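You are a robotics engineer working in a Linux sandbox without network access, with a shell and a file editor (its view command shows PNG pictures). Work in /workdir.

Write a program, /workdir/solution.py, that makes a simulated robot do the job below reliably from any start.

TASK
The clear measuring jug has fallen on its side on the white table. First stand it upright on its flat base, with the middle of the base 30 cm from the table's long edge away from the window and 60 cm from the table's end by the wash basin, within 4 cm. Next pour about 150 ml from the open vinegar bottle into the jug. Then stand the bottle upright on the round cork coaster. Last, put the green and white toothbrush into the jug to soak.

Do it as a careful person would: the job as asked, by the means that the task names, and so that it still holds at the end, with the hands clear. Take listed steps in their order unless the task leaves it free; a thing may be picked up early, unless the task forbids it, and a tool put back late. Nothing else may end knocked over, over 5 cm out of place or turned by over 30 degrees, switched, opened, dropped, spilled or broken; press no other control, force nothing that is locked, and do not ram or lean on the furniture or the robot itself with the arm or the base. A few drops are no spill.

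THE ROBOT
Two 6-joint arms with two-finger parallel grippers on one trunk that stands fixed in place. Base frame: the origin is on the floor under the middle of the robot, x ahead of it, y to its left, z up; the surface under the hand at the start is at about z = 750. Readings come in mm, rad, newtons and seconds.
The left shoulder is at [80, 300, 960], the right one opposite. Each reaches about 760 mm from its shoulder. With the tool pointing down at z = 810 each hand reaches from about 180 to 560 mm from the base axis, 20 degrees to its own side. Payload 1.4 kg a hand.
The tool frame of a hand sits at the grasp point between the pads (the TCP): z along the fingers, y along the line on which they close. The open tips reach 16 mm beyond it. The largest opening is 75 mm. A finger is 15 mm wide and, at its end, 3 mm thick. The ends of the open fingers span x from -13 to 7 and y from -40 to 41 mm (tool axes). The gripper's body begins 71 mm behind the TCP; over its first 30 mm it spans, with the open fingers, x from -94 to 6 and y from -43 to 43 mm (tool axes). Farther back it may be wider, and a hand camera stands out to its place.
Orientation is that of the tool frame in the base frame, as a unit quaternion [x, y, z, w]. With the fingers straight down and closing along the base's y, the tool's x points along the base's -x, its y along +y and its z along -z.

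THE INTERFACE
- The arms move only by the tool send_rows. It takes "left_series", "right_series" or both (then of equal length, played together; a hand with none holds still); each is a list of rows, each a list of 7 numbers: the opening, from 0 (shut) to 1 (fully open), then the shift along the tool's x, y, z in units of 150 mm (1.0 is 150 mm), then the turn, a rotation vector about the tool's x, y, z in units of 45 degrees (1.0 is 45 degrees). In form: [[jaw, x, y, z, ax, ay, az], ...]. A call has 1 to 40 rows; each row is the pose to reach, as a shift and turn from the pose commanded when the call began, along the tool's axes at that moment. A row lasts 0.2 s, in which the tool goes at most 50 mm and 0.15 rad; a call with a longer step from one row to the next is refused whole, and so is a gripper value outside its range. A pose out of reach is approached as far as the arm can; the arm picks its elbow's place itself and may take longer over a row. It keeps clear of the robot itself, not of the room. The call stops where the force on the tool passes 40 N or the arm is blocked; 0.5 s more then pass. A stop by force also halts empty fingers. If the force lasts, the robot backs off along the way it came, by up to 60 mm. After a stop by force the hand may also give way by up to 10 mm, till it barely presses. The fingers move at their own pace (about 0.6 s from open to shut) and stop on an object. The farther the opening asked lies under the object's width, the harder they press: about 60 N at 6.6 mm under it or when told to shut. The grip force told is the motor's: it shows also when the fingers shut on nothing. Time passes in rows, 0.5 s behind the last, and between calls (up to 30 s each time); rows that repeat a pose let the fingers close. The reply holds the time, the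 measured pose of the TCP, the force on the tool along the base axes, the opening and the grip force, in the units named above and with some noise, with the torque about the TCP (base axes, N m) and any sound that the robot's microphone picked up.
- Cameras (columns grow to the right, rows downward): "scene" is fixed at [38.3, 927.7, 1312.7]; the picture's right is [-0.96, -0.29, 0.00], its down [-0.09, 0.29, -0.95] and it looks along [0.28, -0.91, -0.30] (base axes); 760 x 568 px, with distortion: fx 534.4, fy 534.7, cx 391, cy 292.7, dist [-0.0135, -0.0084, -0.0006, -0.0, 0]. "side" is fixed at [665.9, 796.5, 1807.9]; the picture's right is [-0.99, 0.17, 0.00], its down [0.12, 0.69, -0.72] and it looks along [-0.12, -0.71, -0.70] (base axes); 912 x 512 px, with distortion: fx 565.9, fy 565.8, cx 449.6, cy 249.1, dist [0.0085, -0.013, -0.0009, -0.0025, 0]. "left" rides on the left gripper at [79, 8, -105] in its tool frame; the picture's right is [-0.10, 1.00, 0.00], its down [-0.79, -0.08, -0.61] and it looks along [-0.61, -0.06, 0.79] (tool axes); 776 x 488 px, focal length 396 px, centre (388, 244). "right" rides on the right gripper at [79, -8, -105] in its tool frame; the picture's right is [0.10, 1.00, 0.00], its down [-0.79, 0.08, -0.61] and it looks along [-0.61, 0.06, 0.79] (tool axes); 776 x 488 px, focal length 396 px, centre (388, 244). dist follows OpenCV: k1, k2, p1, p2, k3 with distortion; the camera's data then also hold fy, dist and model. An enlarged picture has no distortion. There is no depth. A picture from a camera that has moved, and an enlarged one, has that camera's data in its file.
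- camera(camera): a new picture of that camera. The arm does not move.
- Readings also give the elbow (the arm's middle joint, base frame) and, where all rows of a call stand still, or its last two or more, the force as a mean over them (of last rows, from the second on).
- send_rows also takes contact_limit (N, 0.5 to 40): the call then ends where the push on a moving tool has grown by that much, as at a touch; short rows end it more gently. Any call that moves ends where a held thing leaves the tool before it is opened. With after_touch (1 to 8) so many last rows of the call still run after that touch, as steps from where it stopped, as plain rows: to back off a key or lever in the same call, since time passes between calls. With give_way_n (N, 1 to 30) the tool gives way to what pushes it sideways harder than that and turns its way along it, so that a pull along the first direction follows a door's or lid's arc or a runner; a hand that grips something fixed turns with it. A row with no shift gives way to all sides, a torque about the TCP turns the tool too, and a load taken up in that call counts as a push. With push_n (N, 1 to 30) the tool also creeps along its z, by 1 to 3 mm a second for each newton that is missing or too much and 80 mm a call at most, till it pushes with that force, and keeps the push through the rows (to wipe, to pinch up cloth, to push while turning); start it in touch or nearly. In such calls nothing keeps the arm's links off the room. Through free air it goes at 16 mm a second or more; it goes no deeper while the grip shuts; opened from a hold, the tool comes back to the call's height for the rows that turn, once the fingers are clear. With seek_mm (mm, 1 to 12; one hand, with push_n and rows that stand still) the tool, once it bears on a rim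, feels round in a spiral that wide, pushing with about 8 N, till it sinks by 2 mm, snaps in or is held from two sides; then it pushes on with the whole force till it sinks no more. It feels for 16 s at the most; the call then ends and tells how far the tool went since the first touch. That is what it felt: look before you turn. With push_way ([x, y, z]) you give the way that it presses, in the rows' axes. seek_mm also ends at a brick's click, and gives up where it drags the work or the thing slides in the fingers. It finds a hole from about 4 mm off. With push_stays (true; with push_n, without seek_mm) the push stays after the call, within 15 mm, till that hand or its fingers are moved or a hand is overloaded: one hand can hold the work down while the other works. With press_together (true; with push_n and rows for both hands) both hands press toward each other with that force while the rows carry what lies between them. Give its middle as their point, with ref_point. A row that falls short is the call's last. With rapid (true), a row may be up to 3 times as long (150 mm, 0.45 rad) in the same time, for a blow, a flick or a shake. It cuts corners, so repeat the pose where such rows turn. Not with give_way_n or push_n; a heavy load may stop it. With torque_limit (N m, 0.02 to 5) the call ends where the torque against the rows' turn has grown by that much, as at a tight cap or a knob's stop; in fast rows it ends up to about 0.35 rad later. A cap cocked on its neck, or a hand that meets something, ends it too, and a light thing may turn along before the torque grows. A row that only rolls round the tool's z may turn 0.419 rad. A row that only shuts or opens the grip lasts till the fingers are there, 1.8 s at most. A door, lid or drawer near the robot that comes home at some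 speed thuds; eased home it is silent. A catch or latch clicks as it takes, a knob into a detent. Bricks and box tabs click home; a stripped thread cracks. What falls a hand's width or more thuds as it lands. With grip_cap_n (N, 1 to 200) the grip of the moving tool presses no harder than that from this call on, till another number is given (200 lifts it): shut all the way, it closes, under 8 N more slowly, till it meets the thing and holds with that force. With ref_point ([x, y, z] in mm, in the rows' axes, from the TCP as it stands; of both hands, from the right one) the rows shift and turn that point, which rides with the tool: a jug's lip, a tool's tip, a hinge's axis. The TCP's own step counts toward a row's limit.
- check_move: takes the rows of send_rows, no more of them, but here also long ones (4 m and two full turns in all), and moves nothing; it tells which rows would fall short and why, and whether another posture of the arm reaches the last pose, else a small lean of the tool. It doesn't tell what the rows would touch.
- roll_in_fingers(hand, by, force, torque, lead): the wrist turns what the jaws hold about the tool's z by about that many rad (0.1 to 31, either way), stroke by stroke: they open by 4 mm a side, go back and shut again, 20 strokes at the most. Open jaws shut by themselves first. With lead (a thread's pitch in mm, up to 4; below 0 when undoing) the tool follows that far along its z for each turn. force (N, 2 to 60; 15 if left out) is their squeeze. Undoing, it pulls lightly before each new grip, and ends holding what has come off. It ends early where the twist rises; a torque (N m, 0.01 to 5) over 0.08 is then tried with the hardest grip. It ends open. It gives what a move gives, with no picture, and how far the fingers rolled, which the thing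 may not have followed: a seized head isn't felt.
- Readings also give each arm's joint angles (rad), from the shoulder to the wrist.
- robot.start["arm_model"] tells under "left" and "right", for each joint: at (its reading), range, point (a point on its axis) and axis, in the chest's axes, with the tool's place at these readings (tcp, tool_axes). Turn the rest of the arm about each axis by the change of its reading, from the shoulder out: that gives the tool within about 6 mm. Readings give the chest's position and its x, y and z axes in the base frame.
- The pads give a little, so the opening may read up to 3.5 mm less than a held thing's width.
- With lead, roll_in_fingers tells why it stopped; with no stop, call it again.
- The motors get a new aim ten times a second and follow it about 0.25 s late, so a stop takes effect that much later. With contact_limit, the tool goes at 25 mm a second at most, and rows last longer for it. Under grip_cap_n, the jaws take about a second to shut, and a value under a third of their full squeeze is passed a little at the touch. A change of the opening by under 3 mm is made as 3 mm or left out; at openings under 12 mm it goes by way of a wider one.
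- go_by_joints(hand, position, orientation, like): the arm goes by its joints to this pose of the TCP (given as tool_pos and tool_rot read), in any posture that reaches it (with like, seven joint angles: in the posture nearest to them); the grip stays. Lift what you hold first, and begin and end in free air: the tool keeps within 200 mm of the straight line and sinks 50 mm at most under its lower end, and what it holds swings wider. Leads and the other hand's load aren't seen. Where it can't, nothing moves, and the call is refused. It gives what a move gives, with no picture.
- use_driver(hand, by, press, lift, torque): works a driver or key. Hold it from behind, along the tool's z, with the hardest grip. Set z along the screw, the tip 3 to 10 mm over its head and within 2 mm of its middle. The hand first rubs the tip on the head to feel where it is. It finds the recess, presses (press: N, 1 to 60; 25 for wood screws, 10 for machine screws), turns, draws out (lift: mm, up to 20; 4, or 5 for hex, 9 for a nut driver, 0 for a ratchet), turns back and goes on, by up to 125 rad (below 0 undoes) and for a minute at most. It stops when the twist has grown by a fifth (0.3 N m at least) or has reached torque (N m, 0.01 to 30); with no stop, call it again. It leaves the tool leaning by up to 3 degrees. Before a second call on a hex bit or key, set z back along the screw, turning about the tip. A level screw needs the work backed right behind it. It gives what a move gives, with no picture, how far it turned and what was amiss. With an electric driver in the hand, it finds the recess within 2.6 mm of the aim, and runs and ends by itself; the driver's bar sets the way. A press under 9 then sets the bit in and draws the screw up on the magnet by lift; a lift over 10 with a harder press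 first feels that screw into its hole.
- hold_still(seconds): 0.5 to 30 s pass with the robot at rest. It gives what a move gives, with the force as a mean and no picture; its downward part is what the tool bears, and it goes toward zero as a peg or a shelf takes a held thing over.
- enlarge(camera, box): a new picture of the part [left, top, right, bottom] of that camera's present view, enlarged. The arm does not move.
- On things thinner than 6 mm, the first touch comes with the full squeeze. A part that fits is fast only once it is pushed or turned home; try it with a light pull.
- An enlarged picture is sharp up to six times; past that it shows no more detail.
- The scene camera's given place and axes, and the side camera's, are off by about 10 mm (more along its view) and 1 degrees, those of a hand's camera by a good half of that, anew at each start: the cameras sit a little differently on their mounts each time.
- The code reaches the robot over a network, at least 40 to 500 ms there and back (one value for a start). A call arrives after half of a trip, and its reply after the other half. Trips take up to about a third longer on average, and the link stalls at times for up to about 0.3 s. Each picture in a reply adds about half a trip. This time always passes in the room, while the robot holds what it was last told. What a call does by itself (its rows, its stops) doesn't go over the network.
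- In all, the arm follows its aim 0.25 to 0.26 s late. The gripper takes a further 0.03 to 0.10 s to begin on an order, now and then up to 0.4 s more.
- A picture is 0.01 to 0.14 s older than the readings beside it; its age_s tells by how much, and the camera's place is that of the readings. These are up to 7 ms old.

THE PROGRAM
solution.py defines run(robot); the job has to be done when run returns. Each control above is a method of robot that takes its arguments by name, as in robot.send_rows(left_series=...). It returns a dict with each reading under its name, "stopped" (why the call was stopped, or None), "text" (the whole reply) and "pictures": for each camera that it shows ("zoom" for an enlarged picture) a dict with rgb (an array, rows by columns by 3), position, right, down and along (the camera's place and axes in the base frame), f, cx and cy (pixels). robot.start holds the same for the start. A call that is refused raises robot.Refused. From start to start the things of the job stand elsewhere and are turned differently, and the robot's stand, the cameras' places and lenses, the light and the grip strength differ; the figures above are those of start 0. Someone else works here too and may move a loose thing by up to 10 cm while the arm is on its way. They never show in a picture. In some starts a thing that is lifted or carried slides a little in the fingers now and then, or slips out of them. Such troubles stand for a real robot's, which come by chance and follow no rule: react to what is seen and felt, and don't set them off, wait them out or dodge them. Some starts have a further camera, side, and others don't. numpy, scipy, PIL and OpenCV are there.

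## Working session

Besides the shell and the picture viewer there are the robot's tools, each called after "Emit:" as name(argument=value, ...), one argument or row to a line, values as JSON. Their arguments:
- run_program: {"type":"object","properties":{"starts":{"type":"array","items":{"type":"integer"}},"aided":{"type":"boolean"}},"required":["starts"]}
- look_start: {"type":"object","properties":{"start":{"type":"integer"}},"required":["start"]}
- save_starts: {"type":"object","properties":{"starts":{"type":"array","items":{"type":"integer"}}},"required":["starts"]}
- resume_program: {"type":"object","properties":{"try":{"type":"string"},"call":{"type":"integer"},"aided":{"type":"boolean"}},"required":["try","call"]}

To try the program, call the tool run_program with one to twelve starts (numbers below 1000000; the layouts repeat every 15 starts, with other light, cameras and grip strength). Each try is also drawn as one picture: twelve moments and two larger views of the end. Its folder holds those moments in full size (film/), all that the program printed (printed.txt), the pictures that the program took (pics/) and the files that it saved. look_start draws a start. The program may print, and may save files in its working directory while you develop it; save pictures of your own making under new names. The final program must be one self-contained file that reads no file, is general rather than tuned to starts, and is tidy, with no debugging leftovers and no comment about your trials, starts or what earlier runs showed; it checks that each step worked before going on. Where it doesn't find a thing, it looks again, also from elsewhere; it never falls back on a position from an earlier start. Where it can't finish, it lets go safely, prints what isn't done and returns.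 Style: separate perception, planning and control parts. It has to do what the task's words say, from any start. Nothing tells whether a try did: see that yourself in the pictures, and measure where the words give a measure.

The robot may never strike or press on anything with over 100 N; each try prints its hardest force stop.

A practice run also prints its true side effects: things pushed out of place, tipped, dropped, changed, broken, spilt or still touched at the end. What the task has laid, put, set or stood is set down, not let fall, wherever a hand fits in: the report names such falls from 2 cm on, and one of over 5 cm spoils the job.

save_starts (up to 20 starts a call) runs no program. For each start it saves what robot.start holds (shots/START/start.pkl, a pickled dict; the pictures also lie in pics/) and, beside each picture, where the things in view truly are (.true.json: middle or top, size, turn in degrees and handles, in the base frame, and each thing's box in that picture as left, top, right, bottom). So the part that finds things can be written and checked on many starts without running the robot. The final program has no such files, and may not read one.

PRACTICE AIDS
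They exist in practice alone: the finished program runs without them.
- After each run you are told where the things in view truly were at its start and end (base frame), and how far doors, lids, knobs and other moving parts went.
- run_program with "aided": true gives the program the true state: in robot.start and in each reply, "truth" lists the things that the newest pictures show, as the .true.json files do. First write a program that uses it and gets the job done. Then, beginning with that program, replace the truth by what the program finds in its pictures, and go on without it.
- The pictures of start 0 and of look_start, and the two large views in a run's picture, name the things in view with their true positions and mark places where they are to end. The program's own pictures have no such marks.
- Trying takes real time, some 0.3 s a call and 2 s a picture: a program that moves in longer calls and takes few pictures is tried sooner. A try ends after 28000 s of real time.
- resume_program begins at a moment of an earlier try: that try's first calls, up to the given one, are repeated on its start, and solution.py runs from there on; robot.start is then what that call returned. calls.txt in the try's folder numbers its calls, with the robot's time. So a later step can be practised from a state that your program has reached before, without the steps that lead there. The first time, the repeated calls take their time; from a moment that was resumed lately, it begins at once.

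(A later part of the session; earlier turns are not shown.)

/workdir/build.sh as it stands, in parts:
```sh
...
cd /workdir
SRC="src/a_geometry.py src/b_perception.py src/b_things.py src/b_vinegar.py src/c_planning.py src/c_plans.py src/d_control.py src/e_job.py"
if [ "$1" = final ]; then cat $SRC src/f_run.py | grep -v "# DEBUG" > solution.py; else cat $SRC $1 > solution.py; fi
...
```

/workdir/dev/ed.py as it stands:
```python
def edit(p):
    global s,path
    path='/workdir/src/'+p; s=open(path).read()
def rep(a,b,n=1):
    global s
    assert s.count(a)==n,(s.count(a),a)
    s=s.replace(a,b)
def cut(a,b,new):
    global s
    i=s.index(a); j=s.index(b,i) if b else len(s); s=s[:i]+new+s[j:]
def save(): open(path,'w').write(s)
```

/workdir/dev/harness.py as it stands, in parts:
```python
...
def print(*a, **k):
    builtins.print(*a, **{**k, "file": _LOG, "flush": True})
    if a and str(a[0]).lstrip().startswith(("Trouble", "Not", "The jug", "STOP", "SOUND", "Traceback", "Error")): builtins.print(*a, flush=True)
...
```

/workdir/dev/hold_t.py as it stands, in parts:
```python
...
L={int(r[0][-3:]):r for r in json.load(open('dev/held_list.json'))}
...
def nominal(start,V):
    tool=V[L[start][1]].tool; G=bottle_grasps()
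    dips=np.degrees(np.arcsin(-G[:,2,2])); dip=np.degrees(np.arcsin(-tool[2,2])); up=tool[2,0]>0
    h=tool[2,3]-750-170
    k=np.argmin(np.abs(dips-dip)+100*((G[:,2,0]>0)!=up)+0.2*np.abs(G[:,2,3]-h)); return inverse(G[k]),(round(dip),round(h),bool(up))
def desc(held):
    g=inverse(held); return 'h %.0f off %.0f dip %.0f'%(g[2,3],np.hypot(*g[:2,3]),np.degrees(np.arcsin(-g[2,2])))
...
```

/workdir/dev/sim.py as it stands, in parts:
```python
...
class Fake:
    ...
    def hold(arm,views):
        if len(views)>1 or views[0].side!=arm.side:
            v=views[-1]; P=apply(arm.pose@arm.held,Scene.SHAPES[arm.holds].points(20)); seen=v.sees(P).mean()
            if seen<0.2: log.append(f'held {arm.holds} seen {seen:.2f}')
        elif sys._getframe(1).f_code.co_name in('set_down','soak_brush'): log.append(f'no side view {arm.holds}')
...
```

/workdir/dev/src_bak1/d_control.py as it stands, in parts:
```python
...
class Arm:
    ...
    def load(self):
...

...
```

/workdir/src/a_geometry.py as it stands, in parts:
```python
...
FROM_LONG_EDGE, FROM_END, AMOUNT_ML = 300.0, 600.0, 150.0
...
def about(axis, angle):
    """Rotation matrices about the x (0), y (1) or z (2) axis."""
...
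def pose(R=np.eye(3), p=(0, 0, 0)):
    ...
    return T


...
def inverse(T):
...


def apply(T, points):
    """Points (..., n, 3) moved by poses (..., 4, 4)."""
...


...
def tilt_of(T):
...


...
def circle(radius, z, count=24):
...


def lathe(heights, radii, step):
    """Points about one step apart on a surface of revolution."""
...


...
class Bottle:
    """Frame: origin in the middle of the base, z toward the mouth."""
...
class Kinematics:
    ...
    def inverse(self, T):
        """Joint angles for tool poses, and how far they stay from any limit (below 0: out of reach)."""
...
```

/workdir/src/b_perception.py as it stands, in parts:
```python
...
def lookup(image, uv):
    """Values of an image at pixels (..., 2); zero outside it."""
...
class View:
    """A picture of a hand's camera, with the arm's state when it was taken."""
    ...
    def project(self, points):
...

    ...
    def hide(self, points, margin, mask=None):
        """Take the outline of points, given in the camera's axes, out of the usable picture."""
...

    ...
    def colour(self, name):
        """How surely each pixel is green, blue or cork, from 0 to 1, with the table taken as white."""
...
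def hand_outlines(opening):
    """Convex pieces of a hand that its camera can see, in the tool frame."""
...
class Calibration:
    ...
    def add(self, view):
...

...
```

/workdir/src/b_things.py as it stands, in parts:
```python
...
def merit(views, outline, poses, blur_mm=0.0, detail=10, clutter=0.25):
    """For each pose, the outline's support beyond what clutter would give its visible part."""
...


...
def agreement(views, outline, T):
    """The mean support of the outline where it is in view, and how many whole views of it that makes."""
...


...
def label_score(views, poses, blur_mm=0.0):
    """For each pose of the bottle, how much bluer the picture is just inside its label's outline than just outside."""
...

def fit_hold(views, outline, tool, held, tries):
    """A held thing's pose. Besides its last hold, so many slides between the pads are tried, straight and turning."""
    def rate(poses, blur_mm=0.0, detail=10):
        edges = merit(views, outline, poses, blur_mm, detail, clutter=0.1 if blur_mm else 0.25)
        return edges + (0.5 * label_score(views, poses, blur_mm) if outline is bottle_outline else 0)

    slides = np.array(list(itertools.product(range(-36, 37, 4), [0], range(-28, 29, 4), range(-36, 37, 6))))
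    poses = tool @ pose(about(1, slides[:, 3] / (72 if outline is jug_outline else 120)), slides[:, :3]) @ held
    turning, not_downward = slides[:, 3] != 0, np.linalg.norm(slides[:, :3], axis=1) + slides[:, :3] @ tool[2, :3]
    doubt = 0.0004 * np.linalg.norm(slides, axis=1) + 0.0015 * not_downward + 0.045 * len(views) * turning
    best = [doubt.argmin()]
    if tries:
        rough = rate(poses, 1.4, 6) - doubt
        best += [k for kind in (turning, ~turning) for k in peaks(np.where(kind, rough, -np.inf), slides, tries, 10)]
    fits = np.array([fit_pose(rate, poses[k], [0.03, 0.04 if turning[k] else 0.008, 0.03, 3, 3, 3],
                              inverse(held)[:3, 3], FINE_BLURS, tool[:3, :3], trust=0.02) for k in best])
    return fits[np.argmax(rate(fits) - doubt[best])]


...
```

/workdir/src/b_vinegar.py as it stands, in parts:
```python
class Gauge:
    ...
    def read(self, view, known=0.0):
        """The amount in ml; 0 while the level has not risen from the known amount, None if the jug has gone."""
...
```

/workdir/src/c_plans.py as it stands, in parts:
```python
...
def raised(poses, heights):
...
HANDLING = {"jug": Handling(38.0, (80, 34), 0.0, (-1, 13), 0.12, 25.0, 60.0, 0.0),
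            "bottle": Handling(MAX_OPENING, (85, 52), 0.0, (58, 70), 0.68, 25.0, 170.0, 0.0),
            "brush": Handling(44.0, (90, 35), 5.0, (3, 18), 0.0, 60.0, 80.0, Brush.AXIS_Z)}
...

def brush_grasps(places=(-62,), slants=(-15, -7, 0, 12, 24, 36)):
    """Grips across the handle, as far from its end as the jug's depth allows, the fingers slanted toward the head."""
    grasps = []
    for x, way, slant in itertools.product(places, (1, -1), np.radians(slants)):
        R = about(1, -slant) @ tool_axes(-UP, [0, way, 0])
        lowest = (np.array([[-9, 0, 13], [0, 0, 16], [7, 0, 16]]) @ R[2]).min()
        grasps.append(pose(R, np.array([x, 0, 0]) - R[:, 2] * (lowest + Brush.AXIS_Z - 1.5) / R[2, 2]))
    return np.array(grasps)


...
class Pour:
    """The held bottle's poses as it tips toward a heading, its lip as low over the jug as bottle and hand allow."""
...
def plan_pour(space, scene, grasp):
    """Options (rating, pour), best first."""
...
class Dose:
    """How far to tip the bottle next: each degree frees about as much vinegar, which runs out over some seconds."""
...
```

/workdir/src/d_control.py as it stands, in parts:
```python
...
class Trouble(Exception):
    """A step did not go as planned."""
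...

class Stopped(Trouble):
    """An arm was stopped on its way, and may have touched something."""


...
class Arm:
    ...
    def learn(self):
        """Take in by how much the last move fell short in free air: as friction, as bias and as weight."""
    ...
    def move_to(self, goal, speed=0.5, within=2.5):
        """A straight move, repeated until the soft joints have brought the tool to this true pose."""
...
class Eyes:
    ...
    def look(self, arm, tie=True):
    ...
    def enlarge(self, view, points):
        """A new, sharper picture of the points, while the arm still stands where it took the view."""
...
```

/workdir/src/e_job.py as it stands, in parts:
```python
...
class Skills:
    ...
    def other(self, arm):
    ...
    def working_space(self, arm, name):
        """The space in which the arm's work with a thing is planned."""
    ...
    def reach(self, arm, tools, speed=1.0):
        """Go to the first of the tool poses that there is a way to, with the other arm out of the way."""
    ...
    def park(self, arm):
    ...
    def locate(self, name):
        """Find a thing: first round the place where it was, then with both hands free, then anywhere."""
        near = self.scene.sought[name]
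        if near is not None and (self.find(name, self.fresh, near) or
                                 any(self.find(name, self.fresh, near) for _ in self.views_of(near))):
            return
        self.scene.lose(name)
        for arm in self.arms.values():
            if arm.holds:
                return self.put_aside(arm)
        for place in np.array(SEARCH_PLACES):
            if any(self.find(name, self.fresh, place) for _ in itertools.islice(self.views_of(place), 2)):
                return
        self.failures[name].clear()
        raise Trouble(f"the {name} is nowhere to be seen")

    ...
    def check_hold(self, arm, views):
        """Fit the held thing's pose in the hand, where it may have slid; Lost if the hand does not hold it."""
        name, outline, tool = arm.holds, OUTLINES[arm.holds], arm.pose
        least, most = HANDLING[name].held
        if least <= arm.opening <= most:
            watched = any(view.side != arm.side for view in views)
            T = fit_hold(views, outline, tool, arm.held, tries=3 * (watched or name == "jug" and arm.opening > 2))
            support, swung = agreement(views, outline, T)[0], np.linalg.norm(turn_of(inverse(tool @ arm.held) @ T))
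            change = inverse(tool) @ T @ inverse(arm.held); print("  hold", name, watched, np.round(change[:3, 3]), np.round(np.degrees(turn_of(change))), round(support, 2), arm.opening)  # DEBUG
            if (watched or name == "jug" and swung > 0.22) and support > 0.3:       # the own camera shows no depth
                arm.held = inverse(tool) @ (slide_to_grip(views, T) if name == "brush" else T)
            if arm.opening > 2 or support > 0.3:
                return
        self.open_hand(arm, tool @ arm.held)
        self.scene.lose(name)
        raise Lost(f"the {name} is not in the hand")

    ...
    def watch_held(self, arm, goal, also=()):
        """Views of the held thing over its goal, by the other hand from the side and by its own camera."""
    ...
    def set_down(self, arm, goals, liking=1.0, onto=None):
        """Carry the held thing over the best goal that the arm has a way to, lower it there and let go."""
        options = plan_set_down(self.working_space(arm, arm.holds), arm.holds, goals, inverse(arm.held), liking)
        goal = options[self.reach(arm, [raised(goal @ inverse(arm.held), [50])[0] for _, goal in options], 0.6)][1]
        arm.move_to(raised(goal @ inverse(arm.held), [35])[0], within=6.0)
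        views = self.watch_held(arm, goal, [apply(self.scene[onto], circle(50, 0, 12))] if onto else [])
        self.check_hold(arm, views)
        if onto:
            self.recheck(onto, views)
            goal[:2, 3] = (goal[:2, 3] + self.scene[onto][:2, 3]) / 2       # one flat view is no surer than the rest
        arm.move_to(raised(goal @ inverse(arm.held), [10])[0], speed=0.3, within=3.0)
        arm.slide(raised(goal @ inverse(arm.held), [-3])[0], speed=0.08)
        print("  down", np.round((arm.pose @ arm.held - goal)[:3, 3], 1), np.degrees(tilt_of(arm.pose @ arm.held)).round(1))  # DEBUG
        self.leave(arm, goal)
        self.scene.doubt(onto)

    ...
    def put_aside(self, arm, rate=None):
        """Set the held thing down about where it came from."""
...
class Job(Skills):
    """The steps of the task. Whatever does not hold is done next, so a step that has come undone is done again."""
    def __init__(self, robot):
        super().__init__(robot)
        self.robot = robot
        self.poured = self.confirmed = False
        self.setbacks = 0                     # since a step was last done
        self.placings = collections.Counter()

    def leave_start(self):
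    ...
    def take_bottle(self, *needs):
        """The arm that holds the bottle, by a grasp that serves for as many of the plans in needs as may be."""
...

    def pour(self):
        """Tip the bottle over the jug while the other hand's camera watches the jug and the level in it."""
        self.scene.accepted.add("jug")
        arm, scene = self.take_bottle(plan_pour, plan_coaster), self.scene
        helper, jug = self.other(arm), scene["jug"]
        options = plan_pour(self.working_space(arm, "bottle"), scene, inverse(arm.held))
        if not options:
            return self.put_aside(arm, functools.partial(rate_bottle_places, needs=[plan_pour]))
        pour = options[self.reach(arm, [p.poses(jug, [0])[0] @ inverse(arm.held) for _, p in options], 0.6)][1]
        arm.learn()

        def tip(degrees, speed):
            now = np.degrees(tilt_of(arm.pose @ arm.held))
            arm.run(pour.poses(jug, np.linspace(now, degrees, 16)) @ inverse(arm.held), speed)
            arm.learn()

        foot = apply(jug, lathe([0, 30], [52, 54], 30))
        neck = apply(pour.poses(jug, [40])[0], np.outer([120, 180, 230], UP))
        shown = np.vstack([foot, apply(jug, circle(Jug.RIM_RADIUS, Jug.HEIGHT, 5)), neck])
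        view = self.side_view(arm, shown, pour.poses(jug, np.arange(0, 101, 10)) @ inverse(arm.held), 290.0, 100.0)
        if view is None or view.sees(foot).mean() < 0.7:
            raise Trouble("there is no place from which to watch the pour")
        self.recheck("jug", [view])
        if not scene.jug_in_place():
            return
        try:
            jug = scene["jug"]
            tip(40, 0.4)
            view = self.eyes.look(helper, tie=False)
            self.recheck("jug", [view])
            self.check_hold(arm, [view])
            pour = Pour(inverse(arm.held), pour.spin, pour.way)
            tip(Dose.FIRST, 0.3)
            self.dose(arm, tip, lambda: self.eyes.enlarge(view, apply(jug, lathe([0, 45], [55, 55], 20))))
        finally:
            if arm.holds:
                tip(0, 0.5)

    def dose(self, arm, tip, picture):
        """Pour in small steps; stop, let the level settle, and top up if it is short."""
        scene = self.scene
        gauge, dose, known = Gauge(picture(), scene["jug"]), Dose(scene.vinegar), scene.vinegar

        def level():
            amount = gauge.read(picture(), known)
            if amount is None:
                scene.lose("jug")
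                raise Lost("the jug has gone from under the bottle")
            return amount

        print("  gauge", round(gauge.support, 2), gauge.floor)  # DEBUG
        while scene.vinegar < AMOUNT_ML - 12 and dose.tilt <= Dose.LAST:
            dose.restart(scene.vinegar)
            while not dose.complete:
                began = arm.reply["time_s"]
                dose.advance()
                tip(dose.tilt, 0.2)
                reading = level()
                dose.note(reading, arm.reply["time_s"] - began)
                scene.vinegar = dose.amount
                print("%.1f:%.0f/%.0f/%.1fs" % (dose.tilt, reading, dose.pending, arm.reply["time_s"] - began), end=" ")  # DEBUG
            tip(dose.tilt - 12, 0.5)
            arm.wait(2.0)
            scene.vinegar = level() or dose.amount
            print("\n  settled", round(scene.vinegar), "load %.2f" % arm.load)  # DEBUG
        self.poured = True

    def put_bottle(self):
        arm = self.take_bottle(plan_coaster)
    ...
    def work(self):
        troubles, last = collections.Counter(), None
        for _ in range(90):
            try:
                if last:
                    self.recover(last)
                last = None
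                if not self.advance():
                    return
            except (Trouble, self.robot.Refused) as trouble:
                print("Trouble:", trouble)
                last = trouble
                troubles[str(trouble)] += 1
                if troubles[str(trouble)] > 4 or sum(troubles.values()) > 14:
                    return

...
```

View /workdir/view/a.png

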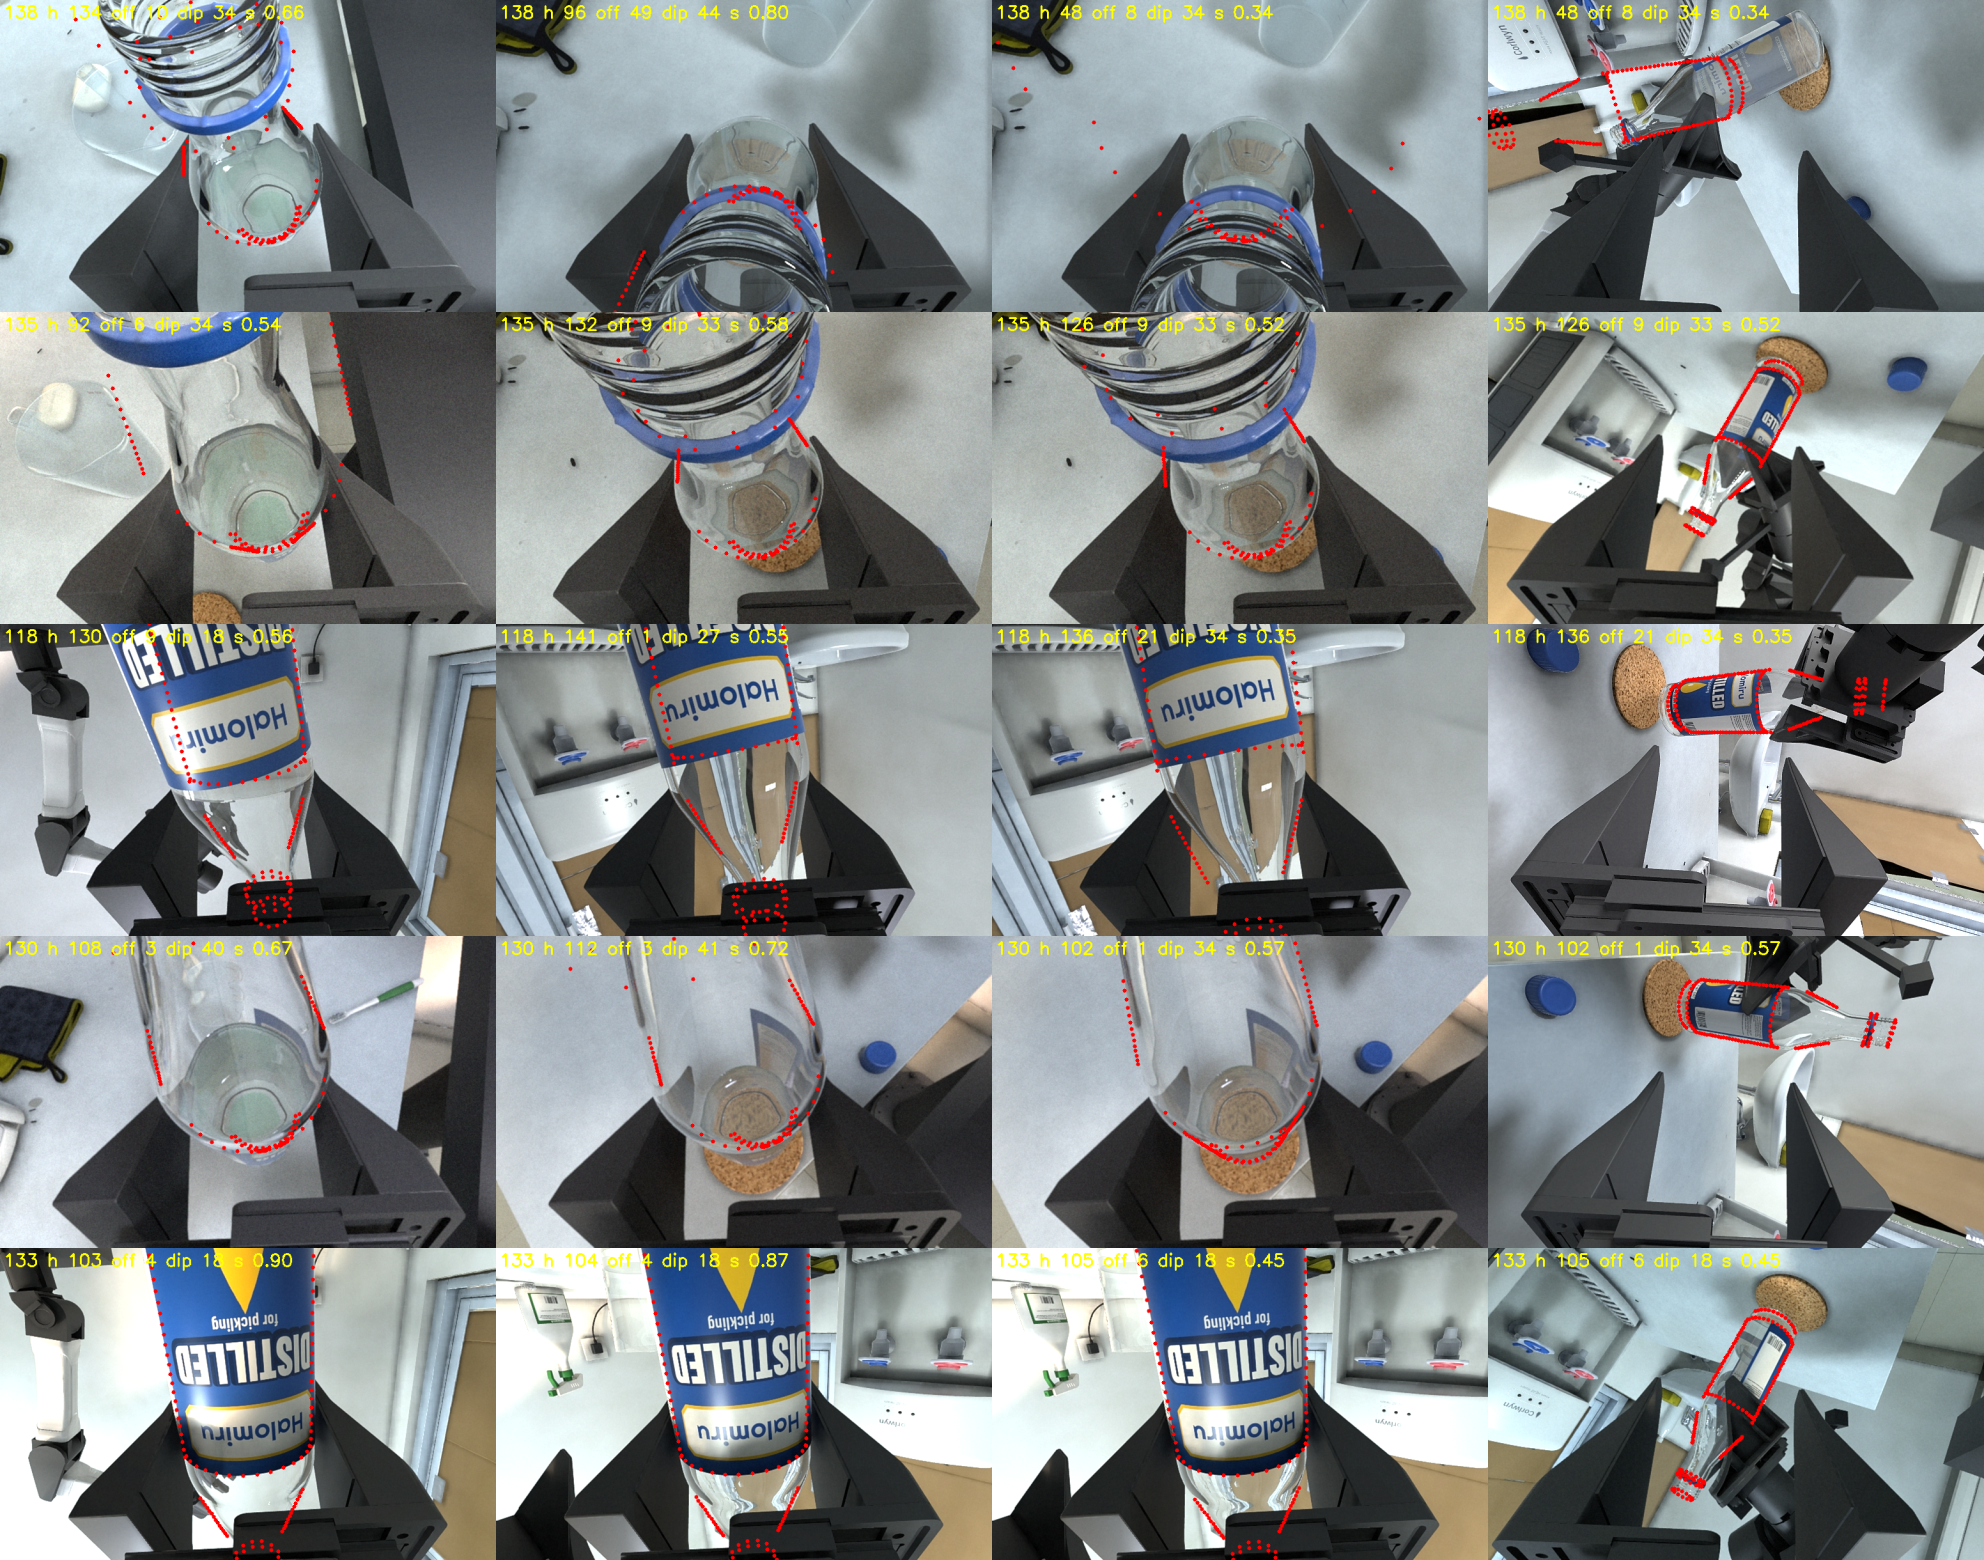

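```bash
cd /workdir; cp -r src dev/src_bak10; grep -c "nowhere" runs/*/printed.txt | grep -v ":0"; grep -n "label_score" src/*.py; cat > /tmp/e1.py <<'E'
exec(open('/workdir/dev/ed.py').read()); edit('b_things.py')
rep('''def fit_hold(views, outline, tool, held, tries):
    """A held thing's pose. Besides its last hold, so many slides between the pads are tried, straight and turning."""
    def rate(poses, blur_mm=0.0, detail=10):
        edges = merit(views, outline, poses, blur_mm, detail, clutter=0.1 if blur_mm else 0.25)
        return edges + (0.5 * label_score(views, poses, blur_mm) if outline is bottle_outline else 0)

    slides = np.array(list(itertools.product(range(-36, 37, 4), [0], range(-28, 29, 4), range(-36, 37, 6))))
    poses = tool @ pose(about(1, slides[:, 3] / (72 if outline is jug_outline else 120)), slides[:, :3]) @ held
''','''def ring_score(views, poses):
    """For each pose of the bottle, how blue the picture is where the ring on its neck is in view."""
    points = apply(poses, circle(Bottle.RING_RADIUS, Bottle.RING_Z, 32))
    pixels = [view.project(points) for view in views]
    return sum((lookup(view.colour("blue"), at) - 0.2 * lookup(view.mask, at)).mean(1) for view, at in zip(views, pixels))


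def slid_holds(outline, held):
    """The slides (x, y, z, turn about y) that a thing may have made between the pads, and its holds after them."""
    x, z, swing = (56, 48, 84) if outline is bottle_outline else (36, 28, 36)
    slides = np.array(list(itertools.product(range(-x, x + 1, 4), [0], range(-z, z + 1, 4), range(-swing, swing + 1, 6))))
    holds = pose(about(1, slides[:, 3] / (72 if outline is jug_outline else 120)), slides[:, :3]) @ held
    if outline is not bottle_outline:
        return slides, holds
    pads = inverse(holds)[:, :3, 3]
    on_body = (pads[:, 2] > 76) & (pads[:, 2] < 160) & (np.hypot(*pads[:, :2].T) < 16) | ~slides.any(1)
    return slides[on_body], holds[on_body]


def fit_hold(views, outline, tool, held, tries):
    """A held thing's pose. Besides its last hold, so many slides between the pads are tried, straight and turning."""
    def rate(poses, blur_mm=0.0, detail=10):
        score = merit(views, outline, poses, blur_mm, detail, clutter=0.1 if blur_mm else 0.25)
        if outline is bottle_outline:
            score = score + 0.5 * label_score(views, poses, blur_mm) + RW * ring_score(views, poses)
        return score

    slides, holds = slid_holds(outline, held)
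    poses = tool @ holds
''')
save()
E
python3 /tmp/e1.py; sed -i 's/^exec(open(.\/workdir\/dev\/off.py.).read())$/&\nRW=float(__import__("os").environ.get("RW",0.7))/' dev/hold_t.py; grep -n "^def circle" -A4 src/a_geometry.py; grep -n "^def lookup" -A10 src/*.py; python3 dev/hold_t.py 138 135 118 130 108
```

```text
runs/015_start10/printed.txt:5
runs/039_start110/printed.txt:1
runs/045_start138/printed.txt:5
src/b_things.py:187:def label_score(views, poses, blur_mm=0.0):
src/b_things.py:204:        return edges + (0.5 * label_score(views, poses, blur_mm) if outline is bottle_outline else 0)
109:def circle(radius, z, count=24):
110-    return heading(np.linspace(0, 2 * np.pi, count, endpoint=False)) * radius + [0, 0, z]
111-
112-
113-def lathe(heights, radii, step):
src/b_perception.py:12:def lookup(image, uv):
src/b_perception.py-13-    """Values of an image at pixels (..., 2); zero outside it."""
src/b_perception.py-14-    count = uv.size // 2
src/b_perception.py-15-    flat = np.zeros((-(-count // 4096) * 4096, 2), np.float32)
src/b_perception.py-16-    flat[:count] = uv.reshape(-1, 2)
src/b_perception.py-17-    values = cv2.remap(image, flat.reshape(-1, 4096, 2), None, cv2.INTER_LINEAR)
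src/b_perception.py-18-    return values.reshape(len(flat), -1)[:count].reshape(uv.shape[:-1] + image.shape[2:])
src/b_perception.py-19-
src/b_perception.py-20-
src/b_perception.py-21-class View:
src/b_perception.py-22-    """A picture of a hand's camera, with the arm's state when it was taken."""
138 (33, 86, True) h 90 off 3 dip 34
   ['129_left'] h 132 off 9 dip 33 s 0.62 tilt 3 1.3s
   ['191_left'] h 96 off 6 dip 41 s 0.51 tilt 13 1.4s
   ['191_left', '188_right'] h 132 off 14 dip 61 s 0.45 tilt 28 2.4s
135 (33, 87, True) h 90 off 3 dip 34
   ['133_left'] h 122 off 5 dip 31 s 0.54 tilt 3 1.3s
   ['186_left'] h 133 off 9 dip 33 s 0.54 tilt 2 1.3s
   ['186_left', '184_right'] h 126 off 9 dip 33 s 0.52 tilt 2 2.5s
118 (18, 107, False) h 105 off 4 dip 18
   ['133_left'] h 133 off 4 dip 18 s 0.51 tilt 5 1.5s
   ['197_left'] h 148 off 12 dip 18 s 0.57 tilt 3 1.4s
   ['197_left', '195_right'] h 136 off 21 dip 34 s 0.35 tilt 15 2.4s
130 (34, 101, True) h 104 off 3 dip 34
   ['132_left'] h 105 off 2 dip 39 s 0.71 tilt 6 1.4s
   ['184_left'] h 111 off 3 dip 41 s 0.72 tilt 6 1.4s
   ['184_left', '182_right'] h 101 off 1 dip 34 s 0.57 tilt 1 2.6s
108 (25, 101, True) h 104 off 4 dip 25
   ['130_left'] h 109 off 3 dip 25 s 0.66 tilt 1 1.4s
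   ['181_left'] h 108 off 2 dip 25 s 0.59 tilt 1 1.2s
   ['181_left', '178_right'] h 99 off 3 dip 25 s 0.38 tilt 1 2.6s
```

View /workdir/view/a.png

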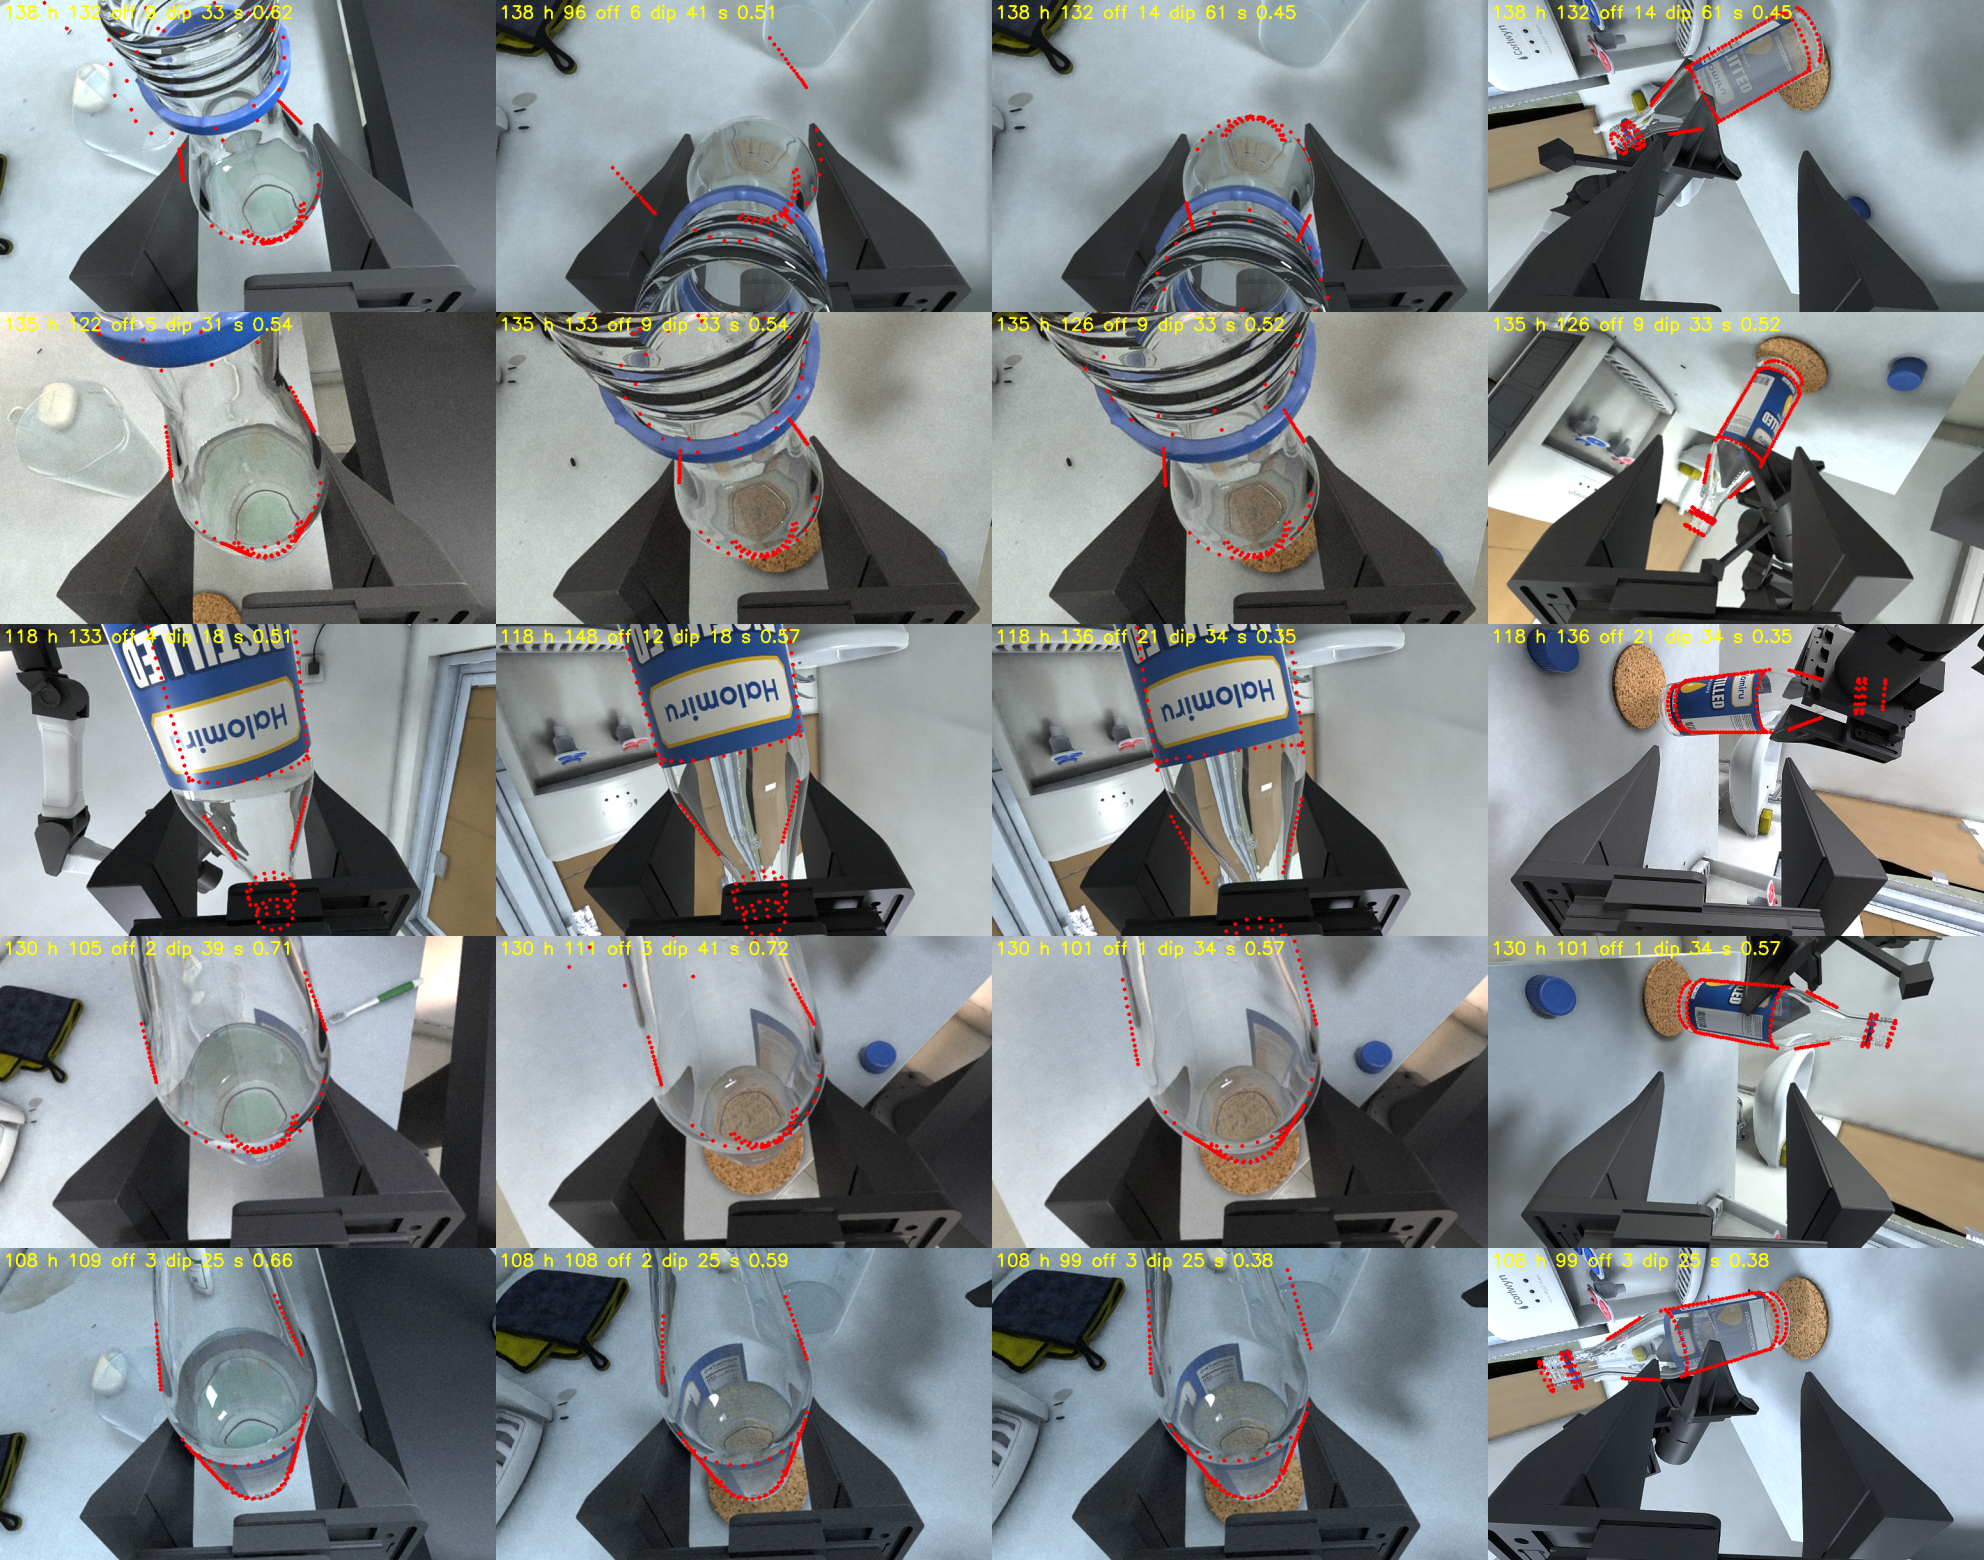

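```bash
cd /workdir; cat > /tmp/e2.py <<'E'
exec(open('/workdir/dev/ed.py').read()); edit('b_things.py')
rep('''    points = apply(poses, circle(Bottle.RING_RADIUS, Bottle.RING_Z, 32))
    pixels = [view.project(points) for view in views]
    return sum((lookup(view.colour("blue"), at) - 0.2 * lookup(view.mask, at)).mean(1) for view, at in zip(views, pixels))
''','''    score, points = 0.0, apply(poses, circle(Bottle.RING_RADIUS, Bottle.RING_Z, 32))
    for view in views:
        pixels = view.project(points)
        score = score + (lookup(view.colour("blue"), pixels) - 0.2 * lookup(view.mask, pixels)).mean(1)
    return score
''')
rep('''    x, z, swing = (56, 48, 84) if outline is bottle_outline else (36, 28, 36)
    slides = np.array(list(itertools.product(range(-x, x + 1, 4), [0], range(-z, z + 1, 4), range(-swing, swing + 1, 6))))
''','''    x, z, arc = (56, 48, 84) if outline is bottle_outline else (36, 28, 36)
    slides = np.array(list(itertools.product(range(-x, x + 1, 4), [0], range(-z, z + 1, 4), range(-arc, arc + 1, 6))))
''')
rep("RW * ring_score","0.7 * ring_score")
save()
edit('c_plans.py')
rep('''def brush_grasps(places''','''def by_shoulder(held):
    """Whether the bottle has slid so far that the pads are on its shoulder, where it swings when it is tipped."""
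    return inverse(held)[2, 3] > 120


def brush_grasps(places''')
rep("(58, 70), 0.68","(54, 70), 0.68")
save()
edit('e_job.py')
rep('''            T = fit_hold(views, outline, tool, arm.held, tries=3 * (watched or name == "jug" and arm.opening > 2))
''','''            T = fit_hold(views, outline, tool, arm.held, tries=3 * (watched or name != "brush" and arm.opening > 2))
''')
rep('''            if (watched or name == "jug" and swung > 0.22) and support > 0.3:       # the own camera shows no depth
''','''            sunk = name == "bottle" and by_shoulder(inverse(tool) @ T) and not by_shoulder(arm.held)
            if (watched or sunk or name == "jug" and swung > 0.22) and support > 0.3:    # its own camera shows no depth
''')
rep('''        arm.move_to(raised(goal @ inverse(arm.held), [35])[0], within=6.0)
        views = self.watch_held(arm, goal, [apply(self.scene[onto], circle(50, 0, 12))] if onto else [])
        self.check_hold(arm, views)
''','''        for _ in range(3):
            arm.move_to(raised(goal @ inverse(arm.held), [35])[0], within=6.0)
            views = self.watch_held(arm, goal, [apply(self.scene[onto], circle(50, 0, 12))] if onto else [])
            self.check_hold(arm, views)
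            if arm.holds != "bottle" or tilt_of(arm.pose @ arm.held) < 0.22:
                break
            self.park(self.other(arm))
''')
rep('''        self.placings = collections.Counter()
''','''        self.retakes = 3                      # how often the bottle may still be set down for a firmer hold
        self.placings = collections.Counter()
''')
rep('''    def pour(self):
        """Tip the bottle over the jug while the other hand's camera watches the jug and the level in it."""
        self.scene.accepted.add("jug")
        arm, scene = self.take_bottle(plan_pour, plan_coaster), self.scene
        helper, jug = self.other(arm), scene["jug"]
        options = plan_pour(self.working_space(arm, "bottle"), scene, inverse(arm.held))
        if not options:
            return self.put_aside(arm, functools.partial(rate_bottle_places, needs=[plan_pour]))
        pour = options[self.reach(arm, [p.poses(jug, [0])[0] @ inverse(arm.held) for _, p in options], 0.6)][1]
        arm.learn()

        def tip(degrees, speed):
            now = np.degrees(tilt_of(arm.pose @ arm.held))
            arm.run(pour.poses(jug, np.linspace(now, degrees, 16)) @ inverse(arm.held), speed)
            arm.learn()
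''','''    def holds_badly(self, arm):
        return by_shoulder(arm.held) and self.retakes > 0

    def retake(self, arm):
        """Set the bottle down, so that it is taken anew."""
        print("The bottle is set down for a firmer hold.")
        self.retakes -= 1
        self.put_aside(arm)

    def pour(self):
        """Tip the bottle over the jug while the other hand's camera watches the jug and the level in it."""
        self.scene.accepted.add("jug")
        arm, scene = self.take_bottle(plan_pour, plan_coaster), self.scene
        if self.holds_badly(arm):
            return self.retake(arm)
        helper, jug, grasp = self.other(arm), scene["jug"], inverse(arm.held)
        options = plan_pour(self.working_space(arm, "bottle"), scene, grasp)
        if not options:
            return self.put_aside(arm, functools.partial(rate_bottle_places, needs=[plan_pour]))
        pour = options[self.reach(arm, [p.poses(jug, [0])[0] @ grasp for _, p in options], 0.6)][1]
        arm.learn()
        self.check_hold(arm, [self.eyes.look(arm, tie=False)])
        if self.holds_badly(arm):
            return self.retake(arm)

        def tip(degrees, speed):
            now = np.degrees(tilt_of(arm.pose @ inverse(grasp)))
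            arm.run(pour.poses(jug, np.linspace(now, degrees, 16)) @ grasp, speed)
            arm.learn()
''')
rep("pour.poses(jug, np.arange(0, 101, 10)) @ inverse(arm.held), 290.0, 100.0)","pour.poses(jug, np.arange(0, 101, 10)) @ grasp, 290.0, 100.0)")
rep('''            self.check_hold(arm, [view])
            pour = Pour(inverse(arm.held), pour.spin, pour.way)
            tip(Dose.FIRST, 0.3)
            self.dose(arm, tip, lambda: self.eyes.enlarge(view, apply(jug, lathe([0, 45], [55, 55], 20))))
        finally:
            if arm.holds:
                tip(0, 0.5)
''','''            self.check_hold(arm, [self.eyes.look(arm, tie=False), view])
            if not self.holds_badly(arm):
                grasp = inverse(arm.held)
                pour = Pour(grasp, pour.spin, pour.way)
                tip(Dose.FIRST, 0.3)
                self.dose(arm, tip, lambda: self.eyes.enlarge(view, apply(jug, lathe([0, 45], [55, 55], 20))))
        finally:
            if arm.holds:
                tip(0, 0.5)
        if not self.poured:
            self.retake(arm)
''')
rep('''        self.poured = True

    def put_bottle''','''        self.poured = scene.vinegar > AMOUNT_ML - 25 or self.retakes < 1

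    def put_bottle''')
rep('''                if troubles[str(trouble)] > 4 or sum''','''                if troubles[str(trouble)] > (1 if isinstance(trouble, Missing) else 4) or sum''')
rep('''raise Trouble(f"the {name} is nowhere to be seen")''','''raise Missing(f"the {name} is nowhere to be seen")''')
save()
edit('d_control.py')
rep('''class Stopped(Trouble):''','''class Missing(Trouble):
    """A thing has been looked for all over the table, in vain."""


class Stopped(Trouble):''')
save()
E
python3 /tmp/e2.py; cat > dev/own_t.py <<'E'
exec(open('/workdir/dev/hold_t.py').read().split("if __name__")[0])
st=pickle.load(open('shots/138/start.pkl','rb'))
class R: start=st
job=Job(R()); cal=job.calibration
for start in list(L)[int(sys.argv[1])::2]:
    run,lift,w,s,after=L[start]; V={}; line=''
    for n in (lift,after):
        side=n[4:]; J=json.load(open(f'runs/{run}/pics/{n}.json')); J['rgb']=cv2.imread(f'runs/{run}/pics/{n}.png')[...,::-1].copy()
        cam=pose(Rotation.from_matrix(np.stack([J[k] for k in ('right','down','along')],-1)).as_matrix(),J['position'])
        v=View(J,side,None,64.,0); v.own_pose=cam; v.tool=cam@inverse(cal.mounts[side]); V[n]=v
        for piece in hand_outlines(64.): v.hide(apply(inverse(cal.mounts[side]),piece),0.025)
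    held,info=nominal(start,V)
    for n,v in V.items():
        T=fit_hold([v],bottle_outline,v.tool,held,3); line+=' | '+desc(inverse(v.tool)@T)+' s %.2f'%agreement([v],bottle_outline,T)[0]
    print(start,info,desc(held),line)
E
export OMP_NUM_THREADS=1 OPENBLAS_NUM_THREADS=1; (python3 dev/own_t.py 0 > /tmp/o0 & python3 dev/own_t.py 1 >/tmp/o1; wait); cat /tmp/o0 /tmp/o1
```

```text
105 (16, 113, False) h 105 off 4 dip 18  | h 118 off 9 dip -19 s 0.37 | h 98 off 18 dip -19 s 0.39
109 (19, 103, False) h 105 off 4 dip 18  | h 85 off 21 dip -15 s 0.42 | h 94 off 7 dip 18 s 0.69
125 (17, 114, False) h 105 off 4 dip 18  | h 128 off 7 dip 18 s 0.70 | h 113 off 4 dip 18 s 0.65
107 (16, 119, False) h 105 off 4 dip 18  | h 107 off 5 dip 18 s 0.72 | h 106 off 4 dip 18 s 0.78
117 (14, 131, False) h 105 off 4 dip 10  | h 104 off 8 dip 11 s 0.46 | h 119 off 4 dip 25 s 0.80
119 (16, 113, False) h 105 off 4 dip 18  | h 96 off 17 dip -15 s 0.29 | h 153 off 19 dip 18 s 0.15
127 (15, 122, False) h 105 off 4 dip 18  | h 107 off 10 dip 18 s 0.79 | h 127 off 13 dip 18 s 0.52
129 (16, 107, False) h 105 off 4 dip 18  | h 105 off 16 dip 18 s 0.68 | h 102 off 7 dip 18 s 0.42
131 (16, 111, False) h 105 off 4 dip 18  | h 107 off 2 dip 18 s 0.71 | h 112 off 2 dip 18 s 0.67
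133 (19, 101, False) h 105 off 4 dip 18  | h 105 off 4 dip 18 s 0.91 | h 105 off 5 dip 18 s 0.96
135 (32, 93, True) h 90 off 3 dip 34  | h 147 off 13 dip 7 s 0.17 | h 126 off 13 dip 33 s 0.55
140 (18, 107, False) h 105 off 4 dip 18  | h 123 off 8 dip 18 s 0.63 | h 105 off 8 dip 18 s 0.56
144 (17, 107, False) h 105 off 4 dip 18  | h 102 off 6 dip 18 s 0.60 | h 125 off 6 dip 18 s 0.56
108 (27, 96, True) h 90 off 4 dip 25  | h 116 off 5 dip 25 s 0.63 | h 116 off 3 dip 25 s 0.58
115 (36, 84, True) h 90 off 3 dip 34  | h 89 off 7 dip 40 s 0.62 | h 89 off 4 dip 40 s 0.67
106 (17, 109, False) h 105 off 4 dip 18  | h 130 off 20 dip -7 s 0.27 | h 98 off 18 dip -15 s 0.31
116 (16, 124, False) h 105 off 4 dip 18  | h 105 off 10 dip 18 s 0.66 | h 105 off 10 dip 18 s 0.66
118 (19, 100, False) h 105 off 4 dip 18  | h 129 off 8 dip 19 s 0.55 | h 137 off 5 dip 18 s 0.61
126 (36, 87, True) h 90 off 3 dip 34  | h 101 off 4 dip 40 s 0.67 | h 99 off 1 dip 38 s 0.69
128 (17, 93, False) h 91 off 4 dip 18  | h 85 off 4 dip 18 s 0.79 | h 85 off 4 dip 18 s 0.71
130 (36, 96, True) h 90 off 3 dip 34  | h 100 off 2 dip 39 s 0.70 | h 105 off 4 dip 40 s 0.73
132 (13, 138, False) h 105 off 4 dip 10  | h 106 off 2 dip 10 s 0.54 | h 113 off 2 dip 10 s 0.59
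134 (15, 121, False) h 105 off 4 dip 18  | h 146 off 15 dip -14 s 0.25 | h 146 off 16 dip -14 s 0.23
138 (36, 80, True) h 90 off 3 dip 34  | h 137 off 8 dip 32 s 0.52 | h 97 off 5 dip 41 s 0.48
143 (16, 115, False) h 105 off 4 dip 18  | h 108 off 6 dip 18 s 0.56 | h 134 off 8 dip 18 s 0.53
```

Emit:
save_starts(
  starts=[105,109,125,107,117,119,127,129,131,144,115,106,116,128,132,134],
)

```text
shots/105: start.pkl, pics/000_scene.true.json, pics/000_right.true.json, pics/000_left.true.json, pics/000_side.true.json
shots/109: start.pkl, pics/000_scene.true.json, pics/000_right.true.json, pics/000_left.true.json, pics/000_side.true.json
shots/125: start.pkl, pics/000_scene.true.json, pics/000_right.true.json, pics/000_left.true.json, pics/000_side.true.json
shots/107: start.pkl, pics/000_scene.true.json, pics/000_right.true.json, pics/000_left.true.json, pics/000_side.true.json
shots/117: start.pkl, pics/000_scene.true.json, pics/000_right.true.json, pics/000_left.true.json, pics/000_side.true.json
shots/119: start.pkl, pics/000_scene.true.json, pics/000_right.true.json, pics/000_left.true.json, pics/000_side.true.json
shots/127: start.pkl, pics/000_scene.true.json, pics/000_right.true.json, pics/000_left.true.json, pics/000_side.true.json
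shots/129: start.pkl, pics/000_scene.true.json, pics/000_right.true.json, pics/000_left.true.json, pics/000_side.true.json
shots/131: start.pkl, pics/000_scene.true.json, pics/000_right.true.json, pics/000_left.true.json, pics/000_side.true.json
shots/144: start.pkl, pics/000_scene.true.json, pics/000_right.true.json, pics/000_left.true.json, pics/000_side.true.json
shots/115: start.pkl, pics/000_scene.true.json, pics/000_right.true.json, pics/000_left.true.json, pics/000_side.true.json
shots/106: start.pkl, pics/000_scene.true.json, pics/000_right.true.json, pics/000_left.true.json, pics/000_side.true.json
shots/116: start.pkl, pics/000_scene.true.json, pics/000_right.true.json, pics/000_left.true.json, pics/000_side.true.json
shots/128: start.pkl, pics/000_scene.true.json, pics/000_right.true.json, pics/000_left.true.json, pics/000_side.true.json
shots/132: start.pkl, pics/000_scene.true.json, pics/000_right.true.json, pics/000_left.true.json, pics/000_side.true.json
shots/134: start.pkl, pics/000_scene.true.json, pics/000_right.true.json, pics/000_left.true.json, pics/000_side.true.json
```

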